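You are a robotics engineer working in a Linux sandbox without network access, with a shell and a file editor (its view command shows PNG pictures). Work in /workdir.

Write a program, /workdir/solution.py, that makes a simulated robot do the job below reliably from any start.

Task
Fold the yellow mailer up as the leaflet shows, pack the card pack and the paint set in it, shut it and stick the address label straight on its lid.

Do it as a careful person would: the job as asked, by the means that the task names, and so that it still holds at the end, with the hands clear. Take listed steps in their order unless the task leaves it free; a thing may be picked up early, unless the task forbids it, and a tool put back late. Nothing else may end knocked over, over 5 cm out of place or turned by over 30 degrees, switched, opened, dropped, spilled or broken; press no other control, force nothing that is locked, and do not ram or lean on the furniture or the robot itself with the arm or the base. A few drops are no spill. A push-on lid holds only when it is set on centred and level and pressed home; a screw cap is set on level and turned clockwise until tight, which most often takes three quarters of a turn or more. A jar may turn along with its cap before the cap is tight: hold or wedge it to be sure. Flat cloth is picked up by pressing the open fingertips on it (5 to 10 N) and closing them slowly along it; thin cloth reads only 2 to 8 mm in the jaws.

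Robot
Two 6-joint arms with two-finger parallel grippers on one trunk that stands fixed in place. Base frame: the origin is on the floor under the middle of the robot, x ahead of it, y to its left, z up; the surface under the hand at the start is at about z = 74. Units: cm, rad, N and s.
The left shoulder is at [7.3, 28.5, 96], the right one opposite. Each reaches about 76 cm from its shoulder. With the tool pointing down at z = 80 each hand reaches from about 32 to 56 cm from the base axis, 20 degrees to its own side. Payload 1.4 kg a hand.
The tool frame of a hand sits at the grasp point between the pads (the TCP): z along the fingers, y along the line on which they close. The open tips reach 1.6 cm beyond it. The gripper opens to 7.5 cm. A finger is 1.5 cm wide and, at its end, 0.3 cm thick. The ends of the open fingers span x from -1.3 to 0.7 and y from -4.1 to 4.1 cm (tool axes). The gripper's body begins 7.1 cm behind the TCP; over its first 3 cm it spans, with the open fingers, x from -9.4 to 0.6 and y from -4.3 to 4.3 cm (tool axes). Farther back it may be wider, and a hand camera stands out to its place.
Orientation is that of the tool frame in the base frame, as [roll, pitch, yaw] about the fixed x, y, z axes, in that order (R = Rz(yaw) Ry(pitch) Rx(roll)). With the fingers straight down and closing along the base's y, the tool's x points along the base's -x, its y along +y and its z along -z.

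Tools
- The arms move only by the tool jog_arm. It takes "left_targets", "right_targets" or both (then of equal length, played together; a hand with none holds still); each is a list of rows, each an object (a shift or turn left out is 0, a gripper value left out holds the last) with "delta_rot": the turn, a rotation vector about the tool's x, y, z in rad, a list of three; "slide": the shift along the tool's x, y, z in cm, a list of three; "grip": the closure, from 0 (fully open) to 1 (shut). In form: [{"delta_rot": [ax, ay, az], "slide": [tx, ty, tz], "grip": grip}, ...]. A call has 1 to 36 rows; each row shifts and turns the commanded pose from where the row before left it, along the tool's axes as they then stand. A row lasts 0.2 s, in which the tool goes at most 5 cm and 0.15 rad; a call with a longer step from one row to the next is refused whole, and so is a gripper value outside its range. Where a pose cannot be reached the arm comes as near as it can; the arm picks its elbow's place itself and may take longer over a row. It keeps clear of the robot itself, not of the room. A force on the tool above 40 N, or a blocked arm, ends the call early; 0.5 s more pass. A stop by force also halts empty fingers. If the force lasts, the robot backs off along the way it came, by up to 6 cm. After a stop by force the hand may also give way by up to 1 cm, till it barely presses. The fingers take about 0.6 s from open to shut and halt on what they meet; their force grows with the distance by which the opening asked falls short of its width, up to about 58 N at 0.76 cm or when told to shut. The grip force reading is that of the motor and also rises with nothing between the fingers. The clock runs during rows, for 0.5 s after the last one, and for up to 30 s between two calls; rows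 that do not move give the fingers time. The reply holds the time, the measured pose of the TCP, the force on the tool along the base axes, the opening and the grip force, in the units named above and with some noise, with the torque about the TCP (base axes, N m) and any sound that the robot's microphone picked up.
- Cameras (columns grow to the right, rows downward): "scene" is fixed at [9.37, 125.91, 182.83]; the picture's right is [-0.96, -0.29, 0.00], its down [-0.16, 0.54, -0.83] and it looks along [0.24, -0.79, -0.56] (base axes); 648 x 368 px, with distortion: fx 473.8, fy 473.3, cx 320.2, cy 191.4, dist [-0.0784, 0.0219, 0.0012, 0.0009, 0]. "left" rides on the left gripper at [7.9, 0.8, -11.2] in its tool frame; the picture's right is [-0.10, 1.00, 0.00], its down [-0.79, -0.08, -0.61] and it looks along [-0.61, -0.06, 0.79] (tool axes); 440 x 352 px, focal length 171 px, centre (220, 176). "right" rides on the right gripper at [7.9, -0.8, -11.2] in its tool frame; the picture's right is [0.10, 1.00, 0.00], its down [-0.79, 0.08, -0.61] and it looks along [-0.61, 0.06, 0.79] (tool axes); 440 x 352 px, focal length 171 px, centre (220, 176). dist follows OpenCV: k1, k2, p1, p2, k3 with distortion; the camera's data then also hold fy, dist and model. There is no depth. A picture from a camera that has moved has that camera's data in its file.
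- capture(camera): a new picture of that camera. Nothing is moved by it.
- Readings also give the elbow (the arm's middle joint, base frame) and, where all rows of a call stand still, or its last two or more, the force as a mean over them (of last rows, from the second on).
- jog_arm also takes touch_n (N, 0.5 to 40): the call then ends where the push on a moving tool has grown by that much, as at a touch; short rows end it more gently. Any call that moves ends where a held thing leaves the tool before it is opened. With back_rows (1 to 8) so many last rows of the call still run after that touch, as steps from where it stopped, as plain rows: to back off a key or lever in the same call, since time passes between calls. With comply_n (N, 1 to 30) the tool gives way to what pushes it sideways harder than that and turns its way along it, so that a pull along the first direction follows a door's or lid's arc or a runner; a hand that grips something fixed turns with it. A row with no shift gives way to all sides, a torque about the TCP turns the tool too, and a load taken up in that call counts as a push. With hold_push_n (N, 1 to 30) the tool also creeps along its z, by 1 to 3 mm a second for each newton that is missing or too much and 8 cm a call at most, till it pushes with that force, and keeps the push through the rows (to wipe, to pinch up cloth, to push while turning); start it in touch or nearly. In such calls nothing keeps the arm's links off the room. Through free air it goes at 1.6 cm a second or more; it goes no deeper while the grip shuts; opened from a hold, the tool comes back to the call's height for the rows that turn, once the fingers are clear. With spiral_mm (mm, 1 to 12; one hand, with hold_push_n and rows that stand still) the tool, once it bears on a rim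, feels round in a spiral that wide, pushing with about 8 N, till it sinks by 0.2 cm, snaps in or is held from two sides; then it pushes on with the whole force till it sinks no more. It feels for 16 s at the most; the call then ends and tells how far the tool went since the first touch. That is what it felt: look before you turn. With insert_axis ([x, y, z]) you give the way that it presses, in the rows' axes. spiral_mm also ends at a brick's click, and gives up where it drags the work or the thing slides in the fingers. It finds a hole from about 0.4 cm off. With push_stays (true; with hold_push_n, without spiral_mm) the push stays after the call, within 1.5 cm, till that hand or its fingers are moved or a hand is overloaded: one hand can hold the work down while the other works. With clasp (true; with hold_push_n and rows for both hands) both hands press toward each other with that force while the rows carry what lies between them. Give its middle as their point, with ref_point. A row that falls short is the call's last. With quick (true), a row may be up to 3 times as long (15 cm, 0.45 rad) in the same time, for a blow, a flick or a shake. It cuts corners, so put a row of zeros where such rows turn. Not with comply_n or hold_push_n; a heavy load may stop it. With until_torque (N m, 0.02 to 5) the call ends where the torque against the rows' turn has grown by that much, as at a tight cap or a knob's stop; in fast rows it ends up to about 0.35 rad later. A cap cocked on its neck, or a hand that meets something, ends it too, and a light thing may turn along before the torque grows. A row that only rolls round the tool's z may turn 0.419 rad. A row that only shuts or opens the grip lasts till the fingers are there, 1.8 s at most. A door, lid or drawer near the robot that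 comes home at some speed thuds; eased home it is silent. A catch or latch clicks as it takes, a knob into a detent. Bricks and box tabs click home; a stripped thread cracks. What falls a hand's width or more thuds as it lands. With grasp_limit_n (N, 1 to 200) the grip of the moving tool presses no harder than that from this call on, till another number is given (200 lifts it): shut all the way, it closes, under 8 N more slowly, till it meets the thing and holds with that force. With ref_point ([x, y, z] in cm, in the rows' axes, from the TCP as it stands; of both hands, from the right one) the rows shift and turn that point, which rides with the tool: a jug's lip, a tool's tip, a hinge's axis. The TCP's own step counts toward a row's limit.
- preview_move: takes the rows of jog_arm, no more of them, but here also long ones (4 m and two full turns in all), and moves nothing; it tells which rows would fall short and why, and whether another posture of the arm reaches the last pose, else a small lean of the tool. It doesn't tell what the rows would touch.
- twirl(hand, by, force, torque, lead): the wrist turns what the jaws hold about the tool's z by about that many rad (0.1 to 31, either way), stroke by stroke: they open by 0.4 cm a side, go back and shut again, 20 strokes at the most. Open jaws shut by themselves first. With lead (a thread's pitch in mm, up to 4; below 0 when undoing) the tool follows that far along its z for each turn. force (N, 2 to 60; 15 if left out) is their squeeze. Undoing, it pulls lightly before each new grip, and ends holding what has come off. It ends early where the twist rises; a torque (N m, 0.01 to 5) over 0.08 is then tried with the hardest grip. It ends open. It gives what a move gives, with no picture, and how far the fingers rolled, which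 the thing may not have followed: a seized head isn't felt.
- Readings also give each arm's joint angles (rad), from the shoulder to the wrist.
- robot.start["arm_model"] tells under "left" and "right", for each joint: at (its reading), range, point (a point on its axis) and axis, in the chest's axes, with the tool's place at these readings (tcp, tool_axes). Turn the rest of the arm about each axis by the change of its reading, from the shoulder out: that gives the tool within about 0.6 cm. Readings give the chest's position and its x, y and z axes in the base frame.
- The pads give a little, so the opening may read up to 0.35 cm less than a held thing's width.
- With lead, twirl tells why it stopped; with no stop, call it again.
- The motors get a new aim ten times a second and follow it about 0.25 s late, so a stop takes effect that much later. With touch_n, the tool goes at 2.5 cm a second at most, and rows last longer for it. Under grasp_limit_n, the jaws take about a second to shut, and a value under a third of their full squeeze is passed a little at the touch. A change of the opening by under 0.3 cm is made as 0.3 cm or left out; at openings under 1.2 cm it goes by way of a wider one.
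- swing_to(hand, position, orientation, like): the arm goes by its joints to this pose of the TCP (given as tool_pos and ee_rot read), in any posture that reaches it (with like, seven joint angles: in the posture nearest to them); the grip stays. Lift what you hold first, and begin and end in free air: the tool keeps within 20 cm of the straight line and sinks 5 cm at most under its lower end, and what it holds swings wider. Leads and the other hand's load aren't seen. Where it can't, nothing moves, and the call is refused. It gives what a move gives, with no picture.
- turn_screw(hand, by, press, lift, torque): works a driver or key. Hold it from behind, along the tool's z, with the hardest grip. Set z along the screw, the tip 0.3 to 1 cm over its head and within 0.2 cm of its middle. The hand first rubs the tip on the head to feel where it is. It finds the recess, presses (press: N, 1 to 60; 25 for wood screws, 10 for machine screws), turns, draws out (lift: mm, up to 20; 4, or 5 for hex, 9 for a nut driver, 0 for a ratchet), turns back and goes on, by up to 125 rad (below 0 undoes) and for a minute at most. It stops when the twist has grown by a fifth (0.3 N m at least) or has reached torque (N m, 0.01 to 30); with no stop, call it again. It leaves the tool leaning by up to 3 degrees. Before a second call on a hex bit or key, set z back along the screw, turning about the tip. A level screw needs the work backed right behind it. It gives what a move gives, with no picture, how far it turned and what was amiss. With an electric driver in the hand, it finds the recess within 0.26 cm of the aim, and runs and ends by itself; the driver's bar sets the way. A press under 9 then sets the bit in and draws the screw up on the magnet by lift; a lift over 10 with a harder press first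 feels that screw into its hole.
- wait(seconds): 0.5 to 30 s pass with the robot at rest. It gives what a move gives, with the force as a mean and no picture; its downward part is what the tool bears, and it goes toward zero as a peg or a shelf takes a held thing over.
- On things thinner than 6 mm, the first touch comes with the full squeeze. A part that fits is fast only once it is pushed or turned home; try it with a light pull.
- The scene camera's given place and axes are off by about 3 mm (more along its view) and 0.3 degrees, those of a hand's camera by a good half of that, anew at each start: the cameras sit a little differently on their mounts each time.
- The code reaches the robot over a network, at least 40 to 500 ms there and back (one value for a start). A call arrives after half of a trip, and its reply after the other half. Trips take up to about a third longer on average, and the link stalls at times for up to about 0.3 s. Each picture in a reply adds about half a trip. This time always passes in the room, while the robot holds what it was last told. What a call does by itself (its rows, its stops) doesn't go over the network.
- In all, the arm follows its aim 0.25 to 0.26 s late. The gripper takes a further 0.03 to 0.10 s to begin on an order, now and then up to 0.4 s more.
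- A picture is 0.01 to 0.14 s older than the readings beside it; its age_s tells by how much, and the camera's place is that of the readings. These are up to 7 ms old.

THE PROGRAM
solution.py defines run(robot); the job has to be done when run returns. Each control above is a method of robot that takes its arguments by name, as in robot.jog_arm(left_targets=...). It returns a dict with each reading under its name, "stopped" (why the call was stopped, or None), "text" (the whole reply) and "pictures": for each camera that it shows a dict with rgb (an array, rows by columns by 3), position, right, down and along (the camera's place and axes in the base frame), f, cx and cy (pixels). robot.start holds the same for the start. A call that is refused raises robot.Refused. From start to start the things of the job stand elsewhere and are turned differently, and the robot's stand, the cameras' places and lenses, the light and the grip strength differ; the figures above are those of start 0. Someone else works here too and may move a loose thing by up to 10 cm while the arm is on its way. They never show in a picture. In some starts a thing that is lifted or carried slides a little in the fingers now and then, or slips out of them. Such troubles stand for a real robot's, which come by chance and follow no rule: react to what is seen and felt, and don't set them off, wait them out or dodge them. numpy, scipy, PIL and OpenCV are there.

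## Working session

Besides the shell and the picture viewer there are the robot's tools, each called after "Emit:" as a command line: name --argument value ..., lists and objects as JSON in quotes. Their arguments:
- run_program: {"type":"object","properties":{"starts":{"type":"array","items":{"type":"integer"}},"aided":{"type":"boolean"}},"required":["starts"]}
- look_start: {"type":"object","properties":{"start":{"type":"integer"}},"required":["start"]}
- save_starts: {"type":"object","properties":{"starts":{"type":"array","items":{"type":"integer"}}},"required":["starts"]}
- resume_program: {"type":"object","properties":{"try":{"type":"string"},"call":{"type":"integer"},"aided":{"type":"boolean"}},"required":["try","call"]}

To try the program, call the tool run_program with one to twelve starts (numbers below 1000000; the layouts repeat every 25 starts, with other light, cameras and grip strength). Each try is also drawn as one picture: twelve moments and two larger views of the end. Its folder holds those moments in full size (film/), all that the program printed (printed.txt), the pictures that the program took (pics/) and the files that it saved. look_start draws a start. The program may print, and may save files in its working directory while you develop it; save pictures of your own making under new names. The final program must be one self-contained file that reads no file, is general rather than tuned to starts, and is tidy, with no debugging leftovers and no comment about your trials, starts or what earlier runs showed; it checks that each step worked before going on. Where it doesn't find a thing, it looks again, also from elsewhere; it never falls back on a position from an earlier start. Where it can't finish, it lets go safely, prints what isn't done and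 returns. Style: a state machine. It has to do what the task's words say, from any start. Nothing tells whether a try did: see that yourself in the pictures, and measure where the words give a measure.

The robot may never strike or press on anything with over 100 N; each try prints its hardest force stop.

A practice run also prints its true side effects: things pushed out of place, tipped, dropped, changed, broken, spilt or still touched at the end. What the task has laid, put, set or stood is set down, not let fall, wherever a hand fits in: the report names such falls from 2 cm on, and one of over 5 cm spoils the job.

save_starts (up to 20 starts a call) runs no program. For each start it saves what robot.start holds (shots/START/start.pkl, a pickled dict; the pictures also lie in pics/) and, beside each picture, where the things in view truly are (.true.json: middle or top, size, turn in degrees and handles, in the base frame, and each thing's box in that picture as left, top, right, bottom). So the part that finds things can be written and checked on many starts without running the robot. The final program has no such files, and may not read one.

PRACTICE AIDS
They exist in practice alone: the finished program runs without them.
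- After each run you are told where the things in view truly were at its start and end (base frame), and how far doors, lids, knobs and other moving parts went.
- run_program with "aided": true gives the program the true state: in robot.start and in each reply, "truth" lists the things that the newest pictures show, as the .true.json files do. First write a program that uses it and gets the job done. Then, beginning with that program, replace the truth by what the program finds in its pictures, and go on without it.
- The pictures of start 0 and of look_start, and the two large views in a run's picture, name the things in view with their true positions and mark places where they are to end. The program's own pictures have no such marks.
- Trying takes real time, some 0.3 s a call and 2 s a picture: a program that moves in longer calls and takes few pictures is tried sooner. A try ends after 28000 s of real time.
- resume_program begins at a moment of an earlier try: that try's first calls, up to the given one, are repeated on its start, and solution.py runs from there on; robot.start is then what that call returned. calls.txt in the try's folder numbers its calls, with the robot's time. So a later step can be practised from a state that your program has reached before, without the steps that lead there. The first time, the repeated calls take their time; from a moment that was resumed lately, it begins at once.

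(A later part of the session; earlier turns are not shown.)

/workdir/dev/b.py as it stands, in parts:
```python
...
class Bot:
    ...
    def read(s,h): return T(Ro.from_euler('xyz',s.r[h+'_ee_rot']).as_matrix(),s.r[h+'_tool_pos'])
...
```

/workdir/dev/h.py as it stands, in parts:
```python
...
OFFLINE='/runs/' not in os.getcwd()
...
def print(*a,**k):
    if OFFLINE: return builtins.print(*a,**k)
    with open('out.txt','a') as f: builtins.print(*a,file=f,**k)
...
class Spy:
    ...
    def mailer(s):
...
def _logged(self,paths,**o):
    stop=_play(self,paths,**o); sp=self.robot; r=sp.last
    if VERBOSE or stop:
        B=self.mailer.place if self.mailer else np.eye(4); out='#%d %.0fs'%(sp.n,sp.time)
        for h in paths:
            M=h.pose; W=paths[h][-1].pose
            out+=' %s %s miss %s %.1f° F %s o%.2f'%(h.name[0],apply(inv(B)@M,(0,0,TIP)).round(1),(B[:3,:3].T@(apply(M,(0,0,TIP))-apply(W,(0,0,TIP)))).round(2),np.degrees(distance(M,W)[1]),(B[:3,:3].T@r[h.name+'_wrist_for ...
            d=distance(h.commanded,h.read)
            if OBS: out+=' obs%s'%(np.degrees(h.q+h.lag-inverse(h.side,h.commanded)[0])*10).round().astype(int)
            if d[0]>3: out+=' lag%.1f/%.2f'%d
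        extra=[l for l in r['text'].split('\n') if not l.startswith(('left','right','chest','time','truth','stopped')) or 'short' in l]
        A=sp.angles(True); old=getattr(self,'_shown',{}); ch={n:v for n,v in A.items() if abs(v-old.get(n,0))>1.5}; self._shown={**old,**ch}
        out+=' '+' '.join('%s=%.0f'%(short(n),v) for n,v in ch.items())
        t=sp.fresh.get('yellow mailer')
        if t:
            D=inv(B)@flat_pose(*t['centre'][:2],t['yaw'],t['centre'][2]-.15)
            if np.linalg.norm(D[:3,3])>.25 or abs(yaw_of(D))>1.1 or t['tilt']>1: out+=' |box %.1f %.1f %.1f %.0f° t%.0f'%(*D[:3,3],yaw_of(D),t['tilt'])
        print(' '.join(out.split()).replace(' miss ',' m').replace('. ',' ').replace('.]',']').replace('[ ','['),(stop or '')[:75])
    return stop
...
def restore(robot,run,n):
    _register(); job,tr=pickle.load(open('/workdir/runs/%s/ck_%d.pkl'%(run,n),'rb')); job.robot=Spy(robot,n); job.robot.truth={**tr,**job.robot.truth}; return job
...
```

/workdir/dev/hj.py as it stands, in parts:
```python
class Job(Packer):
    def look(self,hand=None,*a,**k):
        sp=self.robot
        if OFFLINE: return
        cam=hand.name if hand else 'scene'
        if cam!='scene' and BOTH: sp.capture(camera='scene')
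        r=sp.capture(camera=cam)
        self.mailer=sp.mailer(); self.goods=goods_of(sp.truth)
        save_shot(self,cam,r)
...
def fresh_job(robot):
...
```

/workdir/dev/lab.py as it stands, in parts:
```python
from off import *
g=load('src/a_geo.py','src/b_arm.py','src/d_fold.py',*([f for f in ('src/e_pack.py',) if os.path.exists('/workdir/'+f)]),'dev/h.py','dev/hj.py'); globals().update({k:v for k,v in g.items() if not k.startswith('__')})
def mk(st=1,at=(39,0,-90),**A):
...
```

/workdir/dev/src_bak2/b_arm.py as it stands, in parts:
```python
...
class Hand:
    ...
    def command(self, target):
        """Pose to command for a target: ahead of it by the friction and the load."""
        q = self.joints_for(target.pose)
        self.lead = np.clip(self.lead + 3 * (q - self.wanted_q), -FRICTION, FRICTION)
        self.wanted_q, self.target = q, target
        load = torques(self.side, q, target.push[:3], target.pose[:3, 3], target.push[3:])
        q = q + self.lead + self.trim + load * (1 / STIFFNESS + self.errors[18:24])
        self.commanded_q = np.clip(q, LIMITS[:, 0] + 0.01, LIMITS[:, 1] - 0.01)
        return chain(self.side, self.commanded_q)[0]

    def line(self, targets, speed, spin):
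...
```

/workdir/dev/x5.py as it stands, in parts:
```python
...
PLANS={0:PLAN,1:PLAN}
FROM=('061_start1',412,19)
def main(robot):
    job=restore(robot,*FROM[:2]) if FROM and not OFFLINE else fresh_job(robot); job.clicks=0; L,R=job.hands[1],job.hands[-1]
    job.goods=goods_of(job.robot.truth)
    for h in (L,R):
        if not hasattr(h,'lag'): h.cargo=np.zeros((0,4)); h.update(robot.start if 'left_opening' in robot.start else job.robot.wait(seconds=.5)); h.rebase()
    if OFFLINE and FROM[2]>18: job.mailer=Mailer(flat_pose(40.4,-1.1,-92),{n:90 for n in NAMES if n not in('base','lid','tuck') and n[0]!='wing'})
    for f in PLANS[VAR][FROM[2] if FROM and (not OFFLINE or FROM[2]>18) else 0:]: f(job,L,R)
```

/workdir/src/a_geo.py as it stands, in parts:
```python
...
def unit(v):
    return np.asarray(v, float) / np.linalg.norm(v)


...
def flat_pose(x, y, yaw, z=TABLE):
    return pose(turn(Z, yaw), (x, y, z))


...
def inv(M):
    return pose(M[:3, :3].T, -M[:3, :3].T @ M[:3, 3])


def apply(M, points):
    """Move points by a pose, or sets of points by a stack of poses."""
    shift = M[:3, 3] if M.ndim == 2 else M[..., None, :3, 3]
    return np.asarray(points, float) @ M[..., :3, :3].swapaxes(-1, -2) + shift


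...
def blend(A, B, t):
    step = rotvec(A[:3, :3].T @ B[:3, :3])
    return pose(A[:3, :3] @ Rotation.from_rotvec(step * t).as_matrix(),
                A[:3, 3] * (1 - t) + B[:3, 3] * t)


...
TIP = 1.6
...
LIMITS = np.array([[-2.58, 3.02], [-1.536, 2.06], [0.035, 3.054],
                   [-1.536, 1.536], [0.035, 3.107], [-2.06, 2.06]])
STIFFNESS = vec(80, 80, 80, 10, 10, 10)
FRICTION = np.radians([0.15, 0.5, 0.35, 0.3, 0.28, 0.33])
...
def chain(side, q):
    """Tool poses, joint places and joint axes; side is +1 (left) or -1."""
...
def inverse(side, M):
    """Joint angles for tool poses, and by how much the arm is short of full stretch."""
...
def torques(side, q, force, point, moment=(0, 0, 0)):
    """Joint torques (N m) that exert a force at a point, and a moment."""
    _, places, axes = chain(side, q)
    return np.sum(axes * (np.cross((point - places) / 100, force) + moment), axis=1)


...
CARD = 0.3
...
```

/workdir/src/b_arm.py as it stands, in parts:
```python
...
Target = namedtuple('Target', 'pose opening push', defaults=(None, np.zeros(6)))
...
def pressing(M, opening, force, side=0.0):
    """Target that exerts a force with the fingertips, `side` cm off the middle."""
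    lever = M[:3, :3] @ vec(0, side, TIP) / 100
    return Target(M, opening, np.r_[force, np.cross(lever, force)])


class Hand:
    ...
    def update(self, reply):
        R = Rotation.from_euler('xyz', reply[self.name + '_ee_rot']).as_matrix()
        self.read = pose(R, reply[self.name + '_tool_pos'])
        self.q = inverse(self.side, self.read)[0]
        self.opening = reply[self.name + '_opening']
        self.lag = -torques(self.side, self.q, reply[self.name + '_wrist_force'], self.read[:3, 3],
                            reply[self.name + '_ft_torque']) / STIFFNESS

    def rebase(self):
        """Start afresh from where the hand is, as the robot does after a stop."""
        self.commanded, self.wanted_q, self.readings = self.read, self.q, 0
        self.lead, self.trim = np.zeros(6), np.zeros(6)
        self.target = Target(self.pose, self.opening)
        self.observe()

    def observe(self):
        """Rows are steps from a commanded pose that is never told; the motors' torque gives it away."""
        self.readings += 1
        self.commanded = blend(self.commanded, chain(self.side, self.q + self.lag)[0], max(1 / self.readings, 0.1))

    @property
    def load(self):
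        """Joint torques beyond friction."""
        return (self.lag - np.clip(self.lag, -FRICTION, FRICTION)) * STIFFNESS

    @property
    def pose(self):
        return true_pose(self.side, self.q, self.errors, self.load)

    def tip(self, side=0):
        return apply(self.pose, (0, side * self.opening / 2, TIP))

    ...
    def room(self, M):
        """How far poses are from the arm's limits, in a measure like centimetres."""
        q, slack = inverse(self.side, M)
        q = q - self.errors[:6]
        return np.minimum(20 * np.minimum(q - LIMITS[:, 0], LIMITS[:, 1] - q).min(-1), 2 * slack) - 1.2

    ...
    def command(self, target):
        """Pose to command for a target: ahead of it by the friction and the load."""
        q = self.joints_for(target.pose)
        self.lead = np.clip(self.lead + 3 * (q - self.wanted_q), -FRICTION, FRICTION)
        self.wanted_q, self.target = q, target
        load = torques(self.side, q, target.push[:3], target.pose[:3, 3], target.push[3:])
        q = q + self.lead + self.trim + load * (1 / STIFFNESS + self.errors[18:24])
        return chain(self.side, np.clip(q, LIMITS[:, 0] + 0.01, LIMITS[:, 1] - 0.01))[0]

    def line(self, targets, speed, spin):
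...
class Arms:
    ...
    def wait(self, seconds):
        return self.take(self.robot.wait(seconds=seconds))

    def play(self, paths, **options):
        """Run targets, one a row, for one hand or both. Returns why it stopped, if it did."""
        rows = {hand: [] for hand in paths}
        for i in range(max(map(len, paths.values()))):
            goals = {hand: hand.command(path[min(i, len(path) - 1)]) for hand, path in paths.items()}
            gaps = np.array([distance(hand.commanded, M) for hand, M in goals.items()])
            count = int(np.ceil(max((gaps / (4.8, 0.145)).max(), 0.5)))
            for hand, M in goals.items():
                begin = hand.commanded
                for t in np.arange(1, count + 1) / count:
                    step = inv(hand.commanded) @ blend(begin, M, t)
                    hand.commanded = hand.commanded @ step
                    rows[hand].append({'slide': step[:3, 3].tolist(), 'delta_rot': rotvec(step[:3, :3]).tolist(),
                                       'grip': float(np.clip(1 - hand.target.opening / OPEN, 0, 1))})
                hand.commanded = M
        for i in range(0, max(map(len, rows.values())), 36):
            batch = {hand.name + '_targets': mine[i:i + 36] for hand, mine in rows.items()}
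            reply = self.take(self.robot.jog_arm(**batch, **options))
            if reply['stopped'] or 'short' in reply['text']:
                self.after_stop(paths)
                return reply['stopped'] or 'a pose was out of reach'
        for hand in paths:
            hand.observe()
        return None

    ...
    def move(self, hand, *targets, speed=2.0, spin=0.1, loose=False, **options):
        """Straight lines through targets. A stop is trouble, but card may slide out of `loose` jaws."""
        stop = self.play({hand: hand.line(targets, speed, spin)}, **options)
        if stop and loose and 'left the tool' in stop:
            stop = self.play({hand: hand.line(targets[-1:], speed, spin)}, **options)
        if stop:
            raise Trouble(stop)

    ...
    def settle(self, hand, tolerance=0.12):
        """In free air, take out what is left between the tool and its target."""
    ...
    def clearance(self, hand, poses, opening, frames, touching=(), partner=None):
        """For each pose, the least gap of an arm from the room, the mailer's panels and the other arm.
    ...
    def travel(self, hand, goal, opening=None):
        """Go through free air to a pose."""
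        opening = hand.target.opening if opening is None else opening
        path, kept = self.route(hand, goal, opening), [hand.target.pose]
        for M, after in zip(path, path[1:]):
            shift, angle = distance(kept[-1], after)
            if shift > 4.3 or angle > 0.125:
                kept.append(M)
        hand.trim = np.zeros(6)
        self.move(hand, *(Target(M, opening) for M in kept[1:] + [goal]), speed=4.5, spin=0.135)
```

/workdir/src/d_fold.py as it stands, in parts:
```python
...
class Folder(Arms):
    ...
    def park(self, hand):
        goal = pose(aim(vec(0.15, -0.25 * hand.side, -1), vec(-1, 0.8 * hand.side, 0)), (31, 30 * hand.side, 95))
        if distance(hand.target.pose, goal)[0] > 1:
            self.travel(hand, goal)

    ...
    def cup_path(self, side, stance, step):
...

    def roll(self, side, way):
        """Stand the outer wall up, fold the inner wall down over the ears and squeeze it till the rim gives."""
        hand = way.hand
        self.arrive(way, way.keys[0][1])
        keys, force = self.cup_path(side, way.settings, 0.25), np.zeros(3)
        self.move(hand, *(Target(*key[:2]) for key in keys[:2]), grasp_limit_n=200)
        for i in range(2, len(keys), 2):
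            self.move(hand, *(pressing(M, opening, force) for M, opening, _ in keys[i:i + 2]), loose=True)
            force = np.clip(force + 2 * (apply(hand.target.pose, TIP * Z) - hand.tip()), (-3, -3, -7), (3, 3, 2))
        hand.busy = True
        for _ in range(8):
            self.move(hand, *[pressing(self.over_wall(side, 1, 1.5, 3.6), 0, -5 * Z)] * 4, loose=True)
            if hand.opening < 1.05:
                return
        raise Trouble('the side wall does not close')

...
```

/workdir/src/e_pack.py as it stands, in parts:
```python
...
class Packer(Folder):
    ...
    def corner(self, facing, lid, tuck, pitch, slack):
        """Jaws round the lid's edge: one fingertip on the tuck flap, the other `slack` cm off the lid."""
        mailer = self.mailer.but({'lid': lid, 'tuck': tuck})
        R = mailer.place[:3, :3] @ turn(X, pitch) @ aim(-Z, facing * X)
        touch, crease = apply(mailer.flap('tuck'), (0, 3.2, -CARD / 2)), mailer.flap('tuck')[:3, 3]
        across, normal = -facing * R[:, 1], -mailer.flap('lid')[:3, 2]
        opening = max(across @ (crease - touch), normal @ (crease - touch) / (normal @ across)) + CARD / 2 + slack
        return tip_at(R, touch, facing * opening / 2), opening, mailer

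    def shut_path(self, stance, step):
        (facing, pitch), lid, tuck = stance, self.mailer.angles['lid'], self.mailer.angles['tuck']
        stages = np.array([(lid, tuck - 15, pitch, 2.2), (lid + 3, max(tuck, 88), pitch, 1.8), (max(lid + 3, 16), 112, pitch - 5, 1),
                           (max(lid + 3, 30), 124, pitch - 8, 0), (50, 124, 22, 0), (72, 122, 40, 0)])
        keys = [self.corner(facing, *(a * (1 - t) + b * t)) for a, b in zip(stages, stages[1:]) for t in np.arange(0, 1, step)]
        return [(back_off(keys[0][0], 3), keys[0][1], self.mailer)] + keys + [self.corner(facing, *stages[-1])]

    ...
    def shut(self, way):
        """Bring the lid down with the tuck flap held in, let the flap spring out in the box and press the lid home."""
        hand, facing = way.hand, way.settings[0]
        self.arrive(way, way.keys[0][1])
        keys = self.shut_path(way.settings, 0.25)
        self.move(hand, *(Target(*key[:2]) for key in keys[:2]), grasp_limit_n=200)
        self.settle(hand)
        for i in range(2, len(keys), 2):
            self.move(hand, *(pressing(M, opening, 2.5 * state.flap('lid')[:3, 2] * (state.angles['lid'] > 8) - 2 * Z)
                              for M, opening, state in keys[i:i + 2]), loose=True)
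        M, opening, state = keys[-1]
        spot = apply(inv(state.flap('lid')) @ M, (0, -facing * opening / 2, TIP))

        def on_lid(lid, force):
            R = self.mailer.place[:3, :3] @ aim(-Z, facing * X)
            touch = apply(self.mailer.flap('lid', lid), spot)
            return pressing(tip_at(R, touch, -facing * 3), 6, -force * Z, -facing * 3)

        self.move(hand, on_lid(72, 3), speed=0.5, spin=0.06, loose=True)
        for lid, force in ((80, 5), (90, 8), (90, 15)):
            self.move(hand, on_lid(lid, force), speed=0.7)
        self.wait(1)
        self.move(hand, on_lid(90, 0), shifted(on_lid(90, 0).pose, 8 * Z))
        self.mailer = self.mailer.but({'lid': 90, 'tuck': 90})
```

```bash
cd /workdir; cat runs/063_start1/out.txt | sed 's/Rfe=90 Rbe=90//; s/Lfe=90 Lbe=90//' | cut -c1-150 | head -130
```

```text
 > take the card pack right (xy 0.6 -0.0 yaw -0 tilt 34, xy -0.6 0.0 yaw 180 tilt 34) cost 1.9 k3 Rr/finger7:0.9 table/cam:5.4
#413 592s l [-29.9 -10.5 19 ] m[0.44 -0.25 -0.42] 2.1° F [1 -2 -1] o3.04 obs[-2 0 6 -19 -6 -6] 
#414 595s r [29.8 6 8.6] m[-0.65 0.57 -0.14] 3.1° F [-0 -3 -0] o7.50 obs[0 0 1 -32 -8 10] 
#417 596s r [29.8 4.6 3.9] m[-0.7 -0.77 -0.38] 2.5° F [0 0 2] o7.50 obs[1 0 4 12 -11 7] 
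#418 597s r [30.2 5.4 4.2] m[-0.29 -0.02 -0.09] 1.1° F [-0 -0 0] o7.50 obs[0 -4 7 -5 -6 4] 
#419 598s r [30.4 5.5 4.2] m[-0.09 0.09 -0.06] 0.3° F [-0 -2 1] o7.50 obs[2 -2 6 -17 -5 2] 
#420 599s r [30.4 5.5 4.3] m[-0.05 0.11 0.05] 0.4° F [1 -1 -2] o7.50 obs[7 1 5 -17 -7 11] 
#421 600s r [30.5 5.3 1.7] m[0.01 -0.09 0 ] 0.5° F [0 -0 1] o7.50 obs[4 -4 2 4 2 10] 
 tab 8.58 0.13 #422 jaws 0.00>5.54 grip 31 Fz 1  
#424 604s r [30.6 5.1 4.8] m[0.12 -0.31 -0.4 ] 1.2° F [1 -1 -2] o5.54 obs[5 6 3 -13 -6 9] 
#425 607s r [3 -3.8 9.4] m[-0.01 -0.41 -0.58] 1.1° F [-1 1 1] o5.54 obs[-2 2 6 21 -11 -3] 
#428 608s r [3 -0.6 8.6] m[-0 -0.45 -0.33] 1.1° F [1 -2 -0] o5.54 obs[3 -3 -5 -23 1 11] 
#429 609s r [3.1 -0.3 8.7] m[0.06 -0.25 -0.27] 0.8° F [-1 0 -0] o5.54 obs[1 7 -3 18 -2 8] 
#430 610s r [2.8 0.1 8.8] m[-0.19 0.15 -0.09] 0.5° F [-3 2 -1] o5.54 obs[0 8 0 41 2 -2] 
#431 611s r [2.8 -0.1 8.8] m[-0.22 0.02 -0.1 ] 0.3° F [-1 2 -1] o5.54 obs[2 8 -2 24 -2 2] 
#432 613s r [2.8 0.3 1 ] m[-0.24 -0.31 0.01] 0.6° F [2 -1 4] o5.54 obs[9 -4 -13 -13 -17 15] 
 tab 8.58 0.13 #433 jaws 6.44>6.44 grip 0 Fz -1  
#434 617s r [2.7 -3 11 ] m[-0.32 0.27 0.27] 1.0° F [-0 0 -1] o6.44 obs[1 5 0 5 -4 1] 
 => packed fr=89 ba=90  Ro=90 Rr=86 Ri=93  Lo=90 Lr=87 Li=92 [40.4 -1.1] -92
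== CK 436 packed t=617 Lfe=90 Lo=90 Lr=87 fr=89 Li=92 Lbe=90 ba=90 Ri=93 Rr=86 Rfe=90 Ro=90 Rbe=90
card pack [2.69 0.38 0.3 ] -89.21067737747228
 > take the paint set right (xy 0.6 -0.0 yaw -0 tilt 34, xy -0.6 0.0 yaw 180 tilt 34) cost 2.1 k3 Li/finger7:0.7 table/cam:5.4
#437 622s r [40.5 6.3 8.7] m[-0.04 0.01 -0.01] 0.3° F [-1 0 1] o7.50 obs[-2 -2 -1 1 9 1] 
#440 624s r [40.2 6.3 4.1] m[-0.29 -0.07 -0.12] 0.5° F [-1 -2 2] o7.50 obs[2 -2 -3 -14 6 3] 
#441 624s r [40.3 6.3 4.1] m[-0.17 -0.09 -0.14] 0.1° F [0 -1 1] o7.50 obs[5 -2 6 -9 -2 3] 
#442 625s r [40.4 6.2 4.1] m[-0.08 -0.2 -0.18] 0.5° F [-2 -3 0] o7.50 obs[1 -5 -1 -40 6 -1] 
#443 626s r [40.5 6.4 4.2] m[-0.04 -0.05 -0.01] 0.3° F [-1 -0 -0] o7.50 obs[2 4 4 -12 4 4] 
#444 628s r [40.5 6.2 1.6] m[0 -0.18 -0.16] 0.5° F [-0 -1 5] o7.50 obs[4 9 6 13 -8 4] 
 tab nan nan #445 jaws 0.00>4.94 grip 27 Fz 5  
#447 632s r [40.5 6.1 4.8] m[0.05 -0.28 -0.41] 1.5° F [-1 1 -3] o4.94 obs[-1 7 -4 2 2 4] 
#448 636s r [-3.9 -3.9 10.3] m[-0.36 -0.53 0.31] 1.0° F [2 -2 1] o4.94 obs[4 -5 -12 -20 -13 9] 
#451 638s r [-3.3 -0.7 9.1] m[0.18 -0.58 0.18] 1.3° F [3 -3 0] o4.94 obs[2 -9 -9 -29 1 13] 
#452 638s r [-3.6 -0.3 9.1] m[-0.09 -0.22 0.11] 0.6° F [-1 0 -0] o4.94 obs[3 -9 0 26 0 1] 
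#453 639s r [-3.4 -0.1 8.7] m[0.12 -0.03 -0.25] 0.4° F [1 -1 -1] o4.94 obs[4 -10 -1 -4 -8 -1] 
#454 640s r [-3.5 -0.1 8.8] m[-0.01 -0.02 -0.13] 0.3° F [0 1 -1] o4.94 obs[3 0 -1 9 -8 2] 
#455 642s r [-3.1 -0 0.6] m[0.41 -0.64 -0.31] 1.7° F [3 -5 7] o4.94 obs[-1 -6 -7 -13 -2 7] 
 tab 8.58 0.13 #456 jaws 5.84>5.84 grip 0 Fz 0  
#457 646s r [-2.9 -3.6 10.2] m[0.62 -0.3 -0.59] 2.4° F [0 -1 -2] o5.84 obs[3 -26 51 -55 11 4] 
 => packed fr=89 ba=90  Ro=90 Rr=86 Ri=93  Lo=90 Lr=87 Li=92 [40.3 -1. ] -93
== CK 459 packed t=646 Lfe=90 Lo=90 Lr=87 fr=89 Li=92 Lbe=90 ba=90 Ri=93 Rr=86 Rfe=90 Ro=90 Rbe=90
paint set [-3.   -0.04  0.3 ] -88.29395954009911
 > sweep a flap round right (yaw 113 tilt 31, (1, 4), 156) cost 2.3 k5 li/finger1:1.7 j6:7.5
 > hold the mailer down left xy -4.0 -3.2 yaw -80 tilt 34 cost 3.1 k0 other:0.3 tu/finger12:2.0
#460 652s r [29.5 -8.6 18.6] m[0.51 -0.89 -0.87] 1.9° F [-0 2 1] o5.84 obs[-16 -23 47 0 -5 -12] 
#461 656s l [-2.7 -3.7 8.5] m[0.49 -0.88 0.34] 2.1° F [1 2 -0] o0.48 obs[3 -8 8 17 -15 5] 
#464 659s l [-2.5 -3.4 2.6] m[0.71 -0.65 0.37] 1.3° F [-3 -0 16] o0.41 obs[10 -7 -5 -8 -11 12] lag8.2/0.25 
#465 665s r [11.8 10.1 16.9] m[0.57 -0.61 0.13] 1.9° F [-0 1 1] o0.00 obs[-6 -29 42 -15 -10 -9] 
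#468 669s r [4.5 6 12.7] m[-0.05 0.41 0.7 ] 4.3° F [2 -4 1] o0.00 obs[-2 -26 37 -65 0 4] Rw=166 li=-8 Li=92 ba=88 
#470 673s r [10.7 1.7 17.3] m[0.6 -0.62 -0.46] 0.8° F [0 -0 -1] o0.00 obs[-2 -17 32 -38 2 -2] Rw=91 li=-1 
 => wing fr=89 ba=89  Rw=91 Ro=90 Rr=86 Ri=94  Lo=90 Lr=87 Li=92 [40.3 -1. ] -92
== CK 472 wing t=673 Lfe=90 Lo=90 Lr=87 fr=89 Li=92 Lbe=90 ba=89 Ri=94 Rr=86 Rfe=90 Ro=90 Rbe=90 Rw=91
#473 676s l [-2.7 -3.4 9.1] m[0.56 -0.57 -0.12] 1.8° F [0 1 -1] o0.48 obs[5 4 8 1 -14 11] 
 > sweep a flap round left (yaw -94 tilt 24, (-1, 4), 156) cost 2.2 k5 li/finger0:1.5 j6:1.8
 > hold the mailer down right xy 4.0 -3.2 yaw -29 tilt 34 cost 2.9 k1 fr/finger4:0.5 other:3.4
#474 681s l [-29.8 -10.6 19.3] m[0.4 -0.16 -0.21] 0.9° F [2 -1 -2] o0.48 obs[1 2 2 -20 7 -2] 
#475 686s r [3.6 -3.3 7.8] m[0.39 -0.5 -0.37] 0.9° F [0 0 1] o0.60 obs[0 -12 25 -20 -2 2] 
#478 688s r [3.1 -2.9 2.3] m[-0.12 -0.08 0.12] 1.6° F [2 -2 20] o0.57 obs[0 -4 11 -40 10 -6] lag8.8/0.30 
#479 695s l [-11.3 9.3 16.9] m[0.19 -0.31 0.21] 0.9° F [-0 -2 -0] o0.00 obs[-3 -9 3 -23 -4 5] ba=89 
#482 699s l [-3.9 6 12.6] m[0.69 0.52 0.58] 1.7° F [-2 -5 -0] o0.00 obs[0 -7 -7 -35 -5 11] Lw=172 li=-6 
#484 703s l [-9 1.7 17.6] m[0.28 -0.57 -0.24] 1.3° F [0 -0 -1] o0.00 obs[5 5 3 3 -3 7] Lw=95 li=-2 
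 => wing fr=89 ba=89 li=-2  Rw=90 Ro=90 Rr=86 Ri=94  Lw=95 Lo=90 Lr=87 Li=92 [40.3 -1. ] -93
== CK 486 wing t=703 Lfe=90 Lo=90 Lr=87 fr=89 Li=92 Lbe=90 ba=89 Ri=94 Rr=86 Rfe=90 Ro=90 Rbe=90 li=-2 Rw=90 Lw=95
#487 706s r [3.7 -3.1 9 ] m[0.45 -0.35 -0.2 ] 0.3° F [0 0 -1] o0.60 obs[0 -6 19 -14 -4 1] 
 > pinch a flap right ((2.5, 15, 1), 2.4, 16.7, (li=-6 tu=86)) cost 1.2 k1 li/finger0:3.8 reach:8.4
#488 711s l [-29.9 -10.8 19.7] m[0.23 -0.28 0.28] 1.0° F [1 1 2] o0.00 obs[2 8 -6 25 5 -1] 
#489 714s r [4.4 5.1 26 ] m[0.34 -0.47 -0.36] 1.0° F [-2 5 2] o4.61 obs[3 -19 62 47 -11 14] 
#492 716s r [2.7 6.7 21.2] m[0.18 -0.17 0.38] 1.8° F [0 0 1] o4.61 obs[0 -26 32 -18 -5 -1] 
#493 717s r [2.8 6.5 20.1] m[0.32 -0.43 -0.78] 0.5° F [3 -3 -2] o4.61 obs[1 -29 24 -83 -6 -11] 
#494 718s r [3.1 6.4 20.1] m[0.61 -0.54 -0.74] 1.4° F [2 -4 -2] o4.61 obs[-3 -26 23 -79 3 -13] 
#495 719s r [3.2 6.1 20 ] m[0.74 -0.86 -0.84] 2.3° F [3 -5 -2] o4.61 obs[-4 -22 21 -82 5 -15] 
#496 721s r [3 6 19.7] m[0.53 -0.82 -1.08] 2.5° F [-1 -0 -0] o2.11 obs[-2 -13 27 -3 10 3] li=2 
#497 722s r [3 6 19.9] m[0.5 -1.05 -1.01] 3.2° F [1 -0 1] o0.24 obs[3 -8 20 -6 -4 3] tu=8 li=4 Ri=94 |box 0.1 1.2 0.0 1° t0 
#498 723s r [2.8 5.3 19.9] m[0.27 -0.3 -0.97] 1.8° F [-2 4 2] o0.21 obs[-1 8 22 56 -11 10] tu=5 li=6 |box 0.1 1.2 0.0 -0° t0 
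#500 728s r [2.7 4.3 18 ] m[0.17 0.09 -0.21] 1.5° F [1 -1 7] o0.21 obs[1 -3 2 -2 0 7] lag3.8/0.14 tu=75 li=4 |box -0.1 1.4 0.0 -0° t0 
#501 731s r [2.8 3.7 15 ] m[0.31 0.35 0.19] 2.0° F [-0 -1 7] o3.75 obs[1 -1 6 -11 15 -9] lag4.9/0.18 tu=126 |box -0.1 1.4 0.0 -0° t0 
#502 733s r [3.6 0.3 21 ] m[-0.2 -0.02 -0.42] 1.3° F [-2 1 -0] o3.70 obs[-5 4 0 23 12 3] tu=66 li=2 |box -0.1 1.4 -0.1 -0° t0 
 => tuck fr=89 ba=90 li=2 tu=66  Rw=90 Ro=90 Rr=85 Ri=94  Lw=95 Lo=90 Lr=87 Li=92 [41.6 -1. ] -93
== CK 504 tuck t=733 Lfe=90 Lo=90 Lr=87 fr=89 Li=92 Lbe=90 ba=90 Ri=94 Rr=85 Rfe=90 Ro=90 Rbe=90 li=2 Rw=90 tu=66 Lw=95
 > shut the lid right (1, 29) cost 2.0 k6 Lw/body:3.2 trunk/link1:6.1
#505 735s r [0.3 3.5 23.4] m[0.29 -0.39 -0.23] 0.7° F [4 -3 -2] o5.00 obs[7 -15 7 -68 -4 -9] 
#508 737s r [0.2 5.1 20.8] m[0.18 -0.28 -0.21] 0.4° F [-3 2 0] o5.00 obs[-3 -8 15 46 10 4] 
#509 738s r [0.2 5.1 20.4] m[0.21 -0.27 -0.53] 1.0° F [2 -2 -1] o5.00 obs[2 -10 4 -36 7 -4] 
#510 739s r [0.1 5.2 21.1] m[0.09 -0.14 0.09] 0.6° F [0 -2 -0] o5.00 obs[0 1 0 -10 3 -1] 
#511 740s r [0.1 5.2 21.1] m[0.13 -0.17 0.1 ] 0.7° F [3 -1 -0] o5.00 obs[7 3 -10 -24 -11 -2] 
#512 740s r [-0.1 4.8 19.3] m[-0.09 0.14 -0.78] 0.8° F [-5 4 3] o5.29 obs[-8 11 14 74 4 4] tu=87 li=3 
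#513 742s r [-0 4.2 18.7] m[-0.01 0.07 -0.33] 0.6° F [-2 2 4] o5.59 obs[-2 13 3 45 -10 5] tu=96 li=6 
#514 743s r [-0.2 2.2 17.3] m[-0.17 -0.73 -0.34] 1.7° F [-3 3 4] o4.87 obs[-5 7 8 44 7 6] tu=100 li=13 ba=91 
#515 744s r [-0 1.3 16.2] m[-0.03 -0.79 -0.04] 1.7° F [1 1 3] o4.27 obs[1 -8 0 0 -10 1] tu=106 li=16 
#516 745s r [-0.1 0 14.9] m[-0.12 -0.86 -0.2 ] 1.7° F [-2 1 5] o3.61 obs[-3 7 4 18 4 1] tu=111 li=23 
#517 746s r [-0.1 -1 14 ] m[-0.06 -0.97 0.11] 1.2° F [-0 -0 5] o2.94 obs[0 0 5 -2 7 1] li=33 
#518 747s r [0.1 -2.5 12.1] m[0.09 -1.41 -0.4 ] 2.9° F [-1 -0 4] o2.93 obs[0 4 1 10 1 -1] tu=105 li=48 
#519 748s r [-0.1 -3 10.3] m[-0.14 -1.12 -0.76] 2.9° F [-1 0 4] o3.25 obs[-3 4 3 9 -5 1] tu=94 li=60 |box -0.0 0.7 -0.1 0° t0 
#520 749s r [-0.1 -3.9 7.7] m[-0.08 -1.27 -1.77] 3.9° F [-0 0 1] o3.23 obs[-1 6 -2 -5 -2 -2] tu=84 li=77 fr=90 |box -0.0 0.8 -0.1 0° t0 
#521 751s r [-0.5 -3.8 6.5] m[-0.52 -0.74 -1.21] 2.9° F [1 -1 3] o3.49 obs[1 -2 -10 -14 -7 1] tu=77 li=82 |box -0.3 1.4 -0.1 -1° t0 
#522 754s r [-0.4 -4.6 8.4] m[-0.36 0.14 -0.44] 0.6° F [4 -3 0] o6.01 obs[3 -13 -3 -71 5 -3] tu=66 li=76 |box -0.3 1.5 -0.1 -1° t0 
#523 755s r [-0.5 -5 6.9] m[-0.46 0.06 -0.83] 0.6° F [2 -2 3] o6.01 obs[-1 -2 -12 -47 6 -6] tu=58 li=86 |box -0.3 1.5 -0.1 -1° t0 
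#524 756s r [-0.7 -4.8 6.7] m[-0.69 0.42 0.36] 1.6° F [-1 1 12] o6.01 obs[0 3 5 21 -11 3] lag3.8/0.10 tu=46 |box -0.3 1.5 -0.1 -1° t0 
#525 757s r [-0.5 -4.9 6.6] m[-0.54 0.29 0.27] 1.1° F [1 -2 16] o6.01 obs[0 -5 -7 -22 0 -6] lag5.7/0.15 tu=42 |box -0.3 1.5 -0.1 -1° t0 
#527 761s r [0.1 -5.2 13.8] m[0.11 0.03 -0.51] 0.6° F [1 -0 -1] o6.01 obs[2 3 9 -9 0 5] tu=51 li=53 |box -0.3 1.4 -0.1 -1° t0 
 => shut fr=91 ba=91 li=53 tu=51  Rw=90 Ro=90 Rr=85 Ri=94  Lw=95 Lo=90 Lr=86 Li=93 [43.  -0.8] -94
== CK 530 shut t=764 Lfe=90 Lo=90 Lr=86 fr=91 Li=93 Lbe=90 ba=91 Ri=94 Rr=85 Rfe=90 Ro=90 Rbe=90 li=53 Rw=90 tu=51 Lw=95
```

```bash
cd /workdir; python3 - <<'E'
p='src/b_arm.py'; s=open(p).read()
a=s.index("        self.lag = -torques("); b=s.index("    @property\n    def pose")
s=s[:a]+'''
    def rebase(self):
        """Take the measured pose as the commanded one, as the robot does after a stop."""
        self.commanded, self.commanded_q, self.wanted_q = self.read, self.q, self.q
        self.lead, self.trim, self.checks = np.zeros(6), np.zeros(6), 0
        self.target = Target(self.pose, self.opening)

    def check(self):
        """In free air the readings show what is commanded, which a stop leaves a little uncertain."""
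        self.checks += 1
        self.commanded = blend(self.commanded, chain(self.side, self.q + self.lead)[0], max(1 / self.checks, 0.15))
        self.commanded_q = inverse(self.side, self.commanded)[0]

    @property
    def load(self):
        """Joint torques beyond friction."""
        lag = self.commanded_q - self.q
        return (lag - np.clip(lag, -FRICTION, FRICTION)) * STIFFNESS

'''+s[b:]
s=s.replace("""        return chain(self.side, np.clip(q, LIMITS[:, 0] + 0.01, LIMITS[:, 1] - 0.01))[0]
""","""        self.commanded_q = np.clip(q, LIMITS[:, 0] + 0.01, LIMITS[:, 1] - 0.01)
        return chain(self.side, self.commanded_q)[0]
""")
s=s.replace("""        for hand in paths:
            hand.observe()
""","")
s=s.replace("""speed=4.5, spin=0.135)""","""speed=4.5, spin=0.135)
        if not len(hand.cargo):
            hand.check()""")
open(p,'w').write(s)
p='dev/h.py'; s=open(p).read()
s=s.replace("            if OBS: out+=' obs%s'%(np.degrees(h.q+h.lag-inverse(h.side,h.commanded)[0])*10).round().astype(int)\n","")
open(p,'w').write(s)
p='dev/x5.py'; s=open(p).read()
s=s.replace("if not hasattr(h,'lag'): h.cargo=np.zeros((0,4)); h.update(robot.start if 'left_opening' in robot.start else job.robot.wait(seconds=.5)); h.rebase()","if not hasattr(h,'checks'): h.cargo=np.zeros((0,4)); h.rebase()")
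s=s.replace("FROM=('061_start1',412,19)","FROM=('063_start1',504,24)")
open(p,'w').write(s)
p='src/d_fold.py'; s=open(p).read()
s=s.replace("""        keys, force = self.cup_path(side, way.settings, 0.25), np.zeros(3)
        self.move(hand, *(Target(*key[:2]) for key in keys[:2]), grasp_limit_n=200)
        for i in range(2, len(keys), 2):
            self.move(hand, *(pressing(M, opening, force) for M, opening, _ in keys[i:i + 2]), loose=True)
            force = np.clip(force + 2 * (apply(hand.target.pose, TIP * Z) - hand.tip()), (-3, -3, -7), (3, 3, 2))
""","""        self.follow(hand, self.cup_path(side, way.settings, 0.25))
""")
s=s.replace("""    def roll(self, side, way):""",'''    def follow(self, hand, keys):
        """Take the fingertips along a path against the card's spring, pushing harder where they lag."""
        self.move(hand, *(Target(*key[:2]) for key in keys[:2]), grasp_limit_n=200)
        self.settle(hand, 0.2)
        force = np.zeros(3)
        for i in range(2, len(keys), 2):
            self.move(hand, *(pressing(M, opening, force) for M, opening, _ in keys[i:i + 2]), loose=True)
            force = np.clip(force + 2 * (apply(hand.target.pose, TIP * Z) - hand.tip()), (-3, -3, -7), (3, 3, 2))

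    def roll(self, side, way):''')
open(p,'w').write(s)
p='src/e_pack.py'; s=open(p).read()
s=s.replace("(0, 3.2, -CARD / 2)), mailer","(0, 3.8, -CARD / 2)), mailer")
a=s.index("        stages = np.array([(lid, tuck - 15"); b=s.index("        keys = [self.corner(")
s=s[:a]+"""        stages = np.array([(lid, tuck - 15, pitch, 2.2), (lid + 2, max(tuck, 90), pitch, 1.8),
                           (max(lid + 2, 10), 122, pitch - 6, 1.2), (max(lid + 2, 26), 150, pitch - 10, 0.2),
                           (50, 150, 32, 0), (72, 146, 50, 0)])
"""+s[b:]
a=s.index("        self.move(hand, *(Target(*key[:2]) for key in keys[:2]), grasp_limit_n=200)"); b=s.index("        M, opening, state = keys[-1]")
s=s[:a]+"        self.follow(hand, keys)\n"+s[b:]
open(p,'w').write(s)
E
sed -i "s/if OFFLINE and FROM\[2\]>18: job.mailer=Mailer(\(.*\)!='wing'})/if OFFLINE and FROM[2]>18: job.mailer=Mailer(\1!='wing'}).but({('wing',1):92,('wing',-1):92,'tuck':64} if FROM[2]>23 else {})/" dev/x5.py
dev/mk dev/x5.py; cd dev; ./o x5.py | tail -3 | cut -c1-200
```

```text
 > shut the lid right (1, 22) cost 1.9 k4 Lw/finger12:2.2 j4:8.2
 => shut fr=90 ba=90 li=90 tu=90 Rfe=90 Rbe=90 Rw=92 Ro=90 Rr=90 Ri=90 Lfe=90 Lbe=90 Lw=92 Lo=90 Lr=90 Li=90 [40.4 -1.1] -92
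cpu 0.18923616409301758
```

Emit:
resume_program --try "063_start1" --call 504 --aided true

```text
start 1: the program ran to its end; ended at 761 s after 23 calls; force stops 0; side effects: none; picture: runs/064_start1/film.png
truly, at the start (base frame, cm): yellow mailer middle [36.7, 1.4, 74.1], turned -88.0 degrees; card pack middle [44.5, -31.8, 76.0], turned -172.0 degrees; yellow mailer inside top [37.1, 1.4, 74.3], turned -88.0 degrees; paint set middle [45.1, -41.8, 76.0], turned -179.0 degrees; address label middle [42.7, 30.3, 81.5], turned -73.0 degrees; yellow mailer left front ear middle [27.6, 12.8, 74.1], turned to -0.0 degrees (shut 90.0, open 0.0); yellow mailer left outer wall middle [36.4, 13.8, 74.1], turned to -0.0 degrees (shut 90.0, open 0.0); yellow mailer left wall top middle [36.3, 17.2, 74.1], turned to 0.0 degrees (shut 90.0, open 0.0); yellow mailer front wall middle [27.8, 1.2, 74.1], turned to 0.0 degrees (shut 90.0, open 0.0); yellow mailer left inner wall middle [36.2, 20.5, 74.1], turned to 0.0 degrees (shut 90.0, open 0.0); yellow mailer left back ear middle [45.2, 13.3, 74.1], turned to 0.0 degrees (shut 90.0, open 0.0); yellow mailer back wall middle [45.7, 1.7, 74.1], turned to -0.0 degrees (shut 90.0, open 0.0); yellow mailer right inner wall middle [37.2, -17.7, 74.1], turned to 0.0 degrees (shut 90.0, open 0.0); yellow mailer right wall top middle [37.1, -14.3, 74.1], turned to 0.0 degrees (shut 90.0, open 0.0); yellow mailer right front ear middle [28.2, -10.4, 74.1], turned to -0.0 degrees (shut 90.0, open 0.0); yellow mailer right outer wall middle [37.1, -11.0, 74.1], turned to -0.0 degrees (shut 90.0, open 0.0)
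truly, at the end (base frame, cm): yellow mailer middle [41.8, -1.0, 74.1], turned -93.0 degrees; card pack middle [41.3, -4.5, 75.2], turned 180.0 degrees; address label middle [42.7, 30.3, 81.5], turned -73.0 degrees; yellow mailer lid middle [41.8, -1.0, 80.0], turned to 91.1 degrees (shut 90.0, open 0.0); yellow mailer front wall middle [35.8, -0.7, 77.2], turned to 89.2 degrees (shut 90.0, open 0.0); yellow mailer tuck flap middle [36.1, -0.7, 77.1], turned to 88.5 degrees (shut 90.0, open 0.0); yellow mailer right wall top middle [41.3, -10.0, 80.3], turned to 85.3 degrees (shut 90.0, open 0.0); yellow mailer left wall top middle [42.2, 8.0, 80.3], turned to 86.6 degrees (shut 90.0, open 0.0); yellow mailer left lid wing middle [42.2, 7.0, 77.8], turned to 94.9 degrees (shut 90.0, open 0.0); yellow mailer right lid wing middle [41.4, -9.2, 77.8], turned to 89.3 degrees (shut 90.0, open 0.0); yellow mailer left front ear middle [38.9, 8.2, 77.1], turned to 89.5 degrees (shut 90.0, open 0.0); yellow mailer right inner wall middle [41.3, -9.6, 77.3], turned to 94.0 degrees (shut 90.0, open 0.0); yellow mailer left inner wall middle [42.2, 7.7, 77.3], turned to 92.7 degrees (shut 90.0, open 0.0); yellow mailer right outer wall middle [41.3, -10.3, 77.2], turned to 89.6 degrees (shut 90.0, open 0.0); yellow mailer back wall middle [47.6, -1.3, 77.2], turned to 91.2 degrees (shut 90.0, open 0.0); yellow mailer left outer wall middle [42.2, 8.4, 77.2], turned to 89.6 degrees (shut 90.0, open 0.0)
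truly, parts that move: yellow mailer left front ear turns from 90 (shut) to 0 (open) degrees: -0 at the start, -0 to 89.5 on the way, 89.5 at the end; yellow mailer left outer wall turns from 90 (shut) to 0 (open) degrees: -0 at the start, -0 to 89.6 on the way, 89.6 at the end; yellow mailer left wall top turns from 90 (shut) to 0 (open) degrees: 0 at the start, 0 to 87.4 on the way, 86.6 at the end; yellow mailer front wall turns from 90 (shut) to 0 (open) degrees: 0 at the start, 0 to 89.5 on the way, 89.2 at the end; yellow mailer left inner wall turns from 90 (shut) to 0 (open) degrees: 0 at the start, 0 to 92.7 on the way, 92.7 at the end; yellow mailer left back ear turns from 90 (shut) to 0 (open) degrees: 0 at the start, 0 to 0 on the way, 0 at the end; yellow mailer back wall turns from 90 (shut) to 0 (open) degrees: -0 at the start, -0 to 91.3 on the way, 91.2 at the end; yellow mailer right inner wall turns from 90 (shut) to 0 (open) degrees: 0 at the start, 0 to 94 on the way, 94 at the end
```

```bash
cd /workdir; cat runs/064_start1/out.txt | sed 's/Rfe=90 Rbe=90//; s/Lfe=90 Lbe=90//' | cut -c1-150 | head -130
```

```text
 > shut the lid right (1, 29) cost 2.1 k5 Lw/finger12:2.6 table/finger0:10.5
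#505 734s r [0.3 3.3 24.4] m[0.3 -0.38 0.26] 0.6° F [3 -2 -2] o5.59 Rw=89 
#508 736s r [-0 5.1 21.7] m[-0.02 0.03 0.19] 0.2° F [2 -1 0] o5.59 
#509 738s r [-0 4.7 20.3] m[-0.04 0.26 -0.12] 0.4° F [-0 1 1] o6.17 tu=74 li=3 
#510 739s r [-0.1 4.2 19.4] m[-0.06 0.2 0.36] 0.7° F [1 1 2] o6.17 tu=87 
#511 740s r [0 3.5 18 ] m[0.04 0.1 0.54] 0.6° F [-1 -1 4] o5.59 tu=99 li=8 
#512 741s r [0.1 2.9 16.5] m[0.09 -0.34 0.47] 0.6° F [1 -1 4] o4.98 tu=113 li=12 ba=91 
#513 742s r [0 2.3 14.9] m[0.02 0.07 0.49] 0.4° F [1 -1 6] o3.79 tu=128 
#514 743s r [-0.1 1.7 14 ] m[-0.13 0.11 0.83] 1.1° F [2 -0 6] o2.28 lag3.1/0.09 tu=144 li=20 
#515 744s r [-0.1 -0.1 11.6] m[-0.1 -0.28 -0.35] 0.9° F [-2 2 5] o2.25 tu=150 li=39 
#516 745s r [0.1 -1.1 10.1] m[0.06 -0.28 -0.5 ] 0.7° F [-3 -0 4] o2.25 li=54 
#517 746s r [0.1 -1.6 8.8] m[0.08 -0.11 -0.36] 0.5° F [-2 -1 3] o2.25 li=64 
#518 747s r [0 -2 7.3] m[0.02 -0.05 -0.29] 0.6° F [0 -0 2] o2.60 tu=144 li=73 
#519 751s r [-0.1 -3.6 8.4] m[-0.07 0.59 -0.2 ] 1.0° F [4 -3 2] o6.03 tu=103 li=71 
#520 752s r [-0.2 -4 6.8] m[-0.15 0.41 -0.86] 0.3° F [-1 2 3] o6.03 tu=94 li=86 
#521 753s r [-0.2 -4 6 ] m[-0.21 0.54 -0.28] 0.7° F [-2 2 11] o6.02 lag3.4/0.09 li=91 tu=88 
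#522 754s r [-0.2 -4 6 ] m[-0.2 0.56 -0.31] 1.0° F [-2 2 17] o6.03 lag5.6/0.16 
#524 758s r [0.1 -4.4 13.7] m[0.13 0.18 -0.63] 0.8° F [0 0 -1] o6.02 
 => shut fr=89 ba=91 li=91 tu=88  Rw=89 Ro=90 Rr=85 Ri=94  Lw=95 Lo=90 Lr=87 Li=93 [41.8 -1. ] -93
== CK 527 shut t=760 Lfe=90 Lo=90 Lr=87 fr=89 Li=93 Lbe=90 ba=91 Ri=94 Rr=85 Rfe=90 Ro=90 Rbe=90 li=91 Rw=89 tu=88 Lw=95
```

```bash
cd /workdir; cat > dev/x9.py <<'E'
def label_pose(T): t=T['address label']; return flat_pose(*t['centre'][:2],t['yaw'],t['centre'][2])
def cam_pose(h,eye,at,up):
    Rm=Rotation.from_rotvec((-0.4962,-0.5475,1.6015) if h.side>0 else (-0.5336,-0.4838,1.4155)).as_matrix()
    z=unit(at-eye); x=unit(np.cross(z,up)); return pose(np.column_stack([x,np.cross(z,x),z]),eye)@inv(pose(Rm,(7.9,.8*h.side,-11.2)))
def main(robot):
    job=restore(robot,'064_start1',527) if not OFFLINE else fresh_job(robot); L,R=job.hands[1],job.hands[-1]
    job.park(R); P=label_pose(job.robot.truth)
    for k,(eye,at,up) in enumerate((((0,-9,13),(0,4,0),-Y),((0,-13,4),(0,0,5),-Z),((9,-11,2),(0,0,6),-Z),((14,-3,8),(0,0,3),-Z))):
        M=cam_pose(L,apply(P,eye),apply(P,at),P[:3,:3]@up); print(L.room(M), job.clearance(L,M[None],7.5,job.mailer.frames))
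        if L.room(M)>0 and job.clearance(L,M[None],7.5,job.mailer.frames)[0]>.5: job.travel(L,M,7.5); job.look(L)
E
dev/mk dev/x9.py; cd dev; ./o x9.py
```

```text
12.865847843542051 [2.1]
8.101427710757038 [3.54]
6.118911014263145 [4.24]
1.9013330180911192 [2.02]
cpu 0.12538623809814453
```

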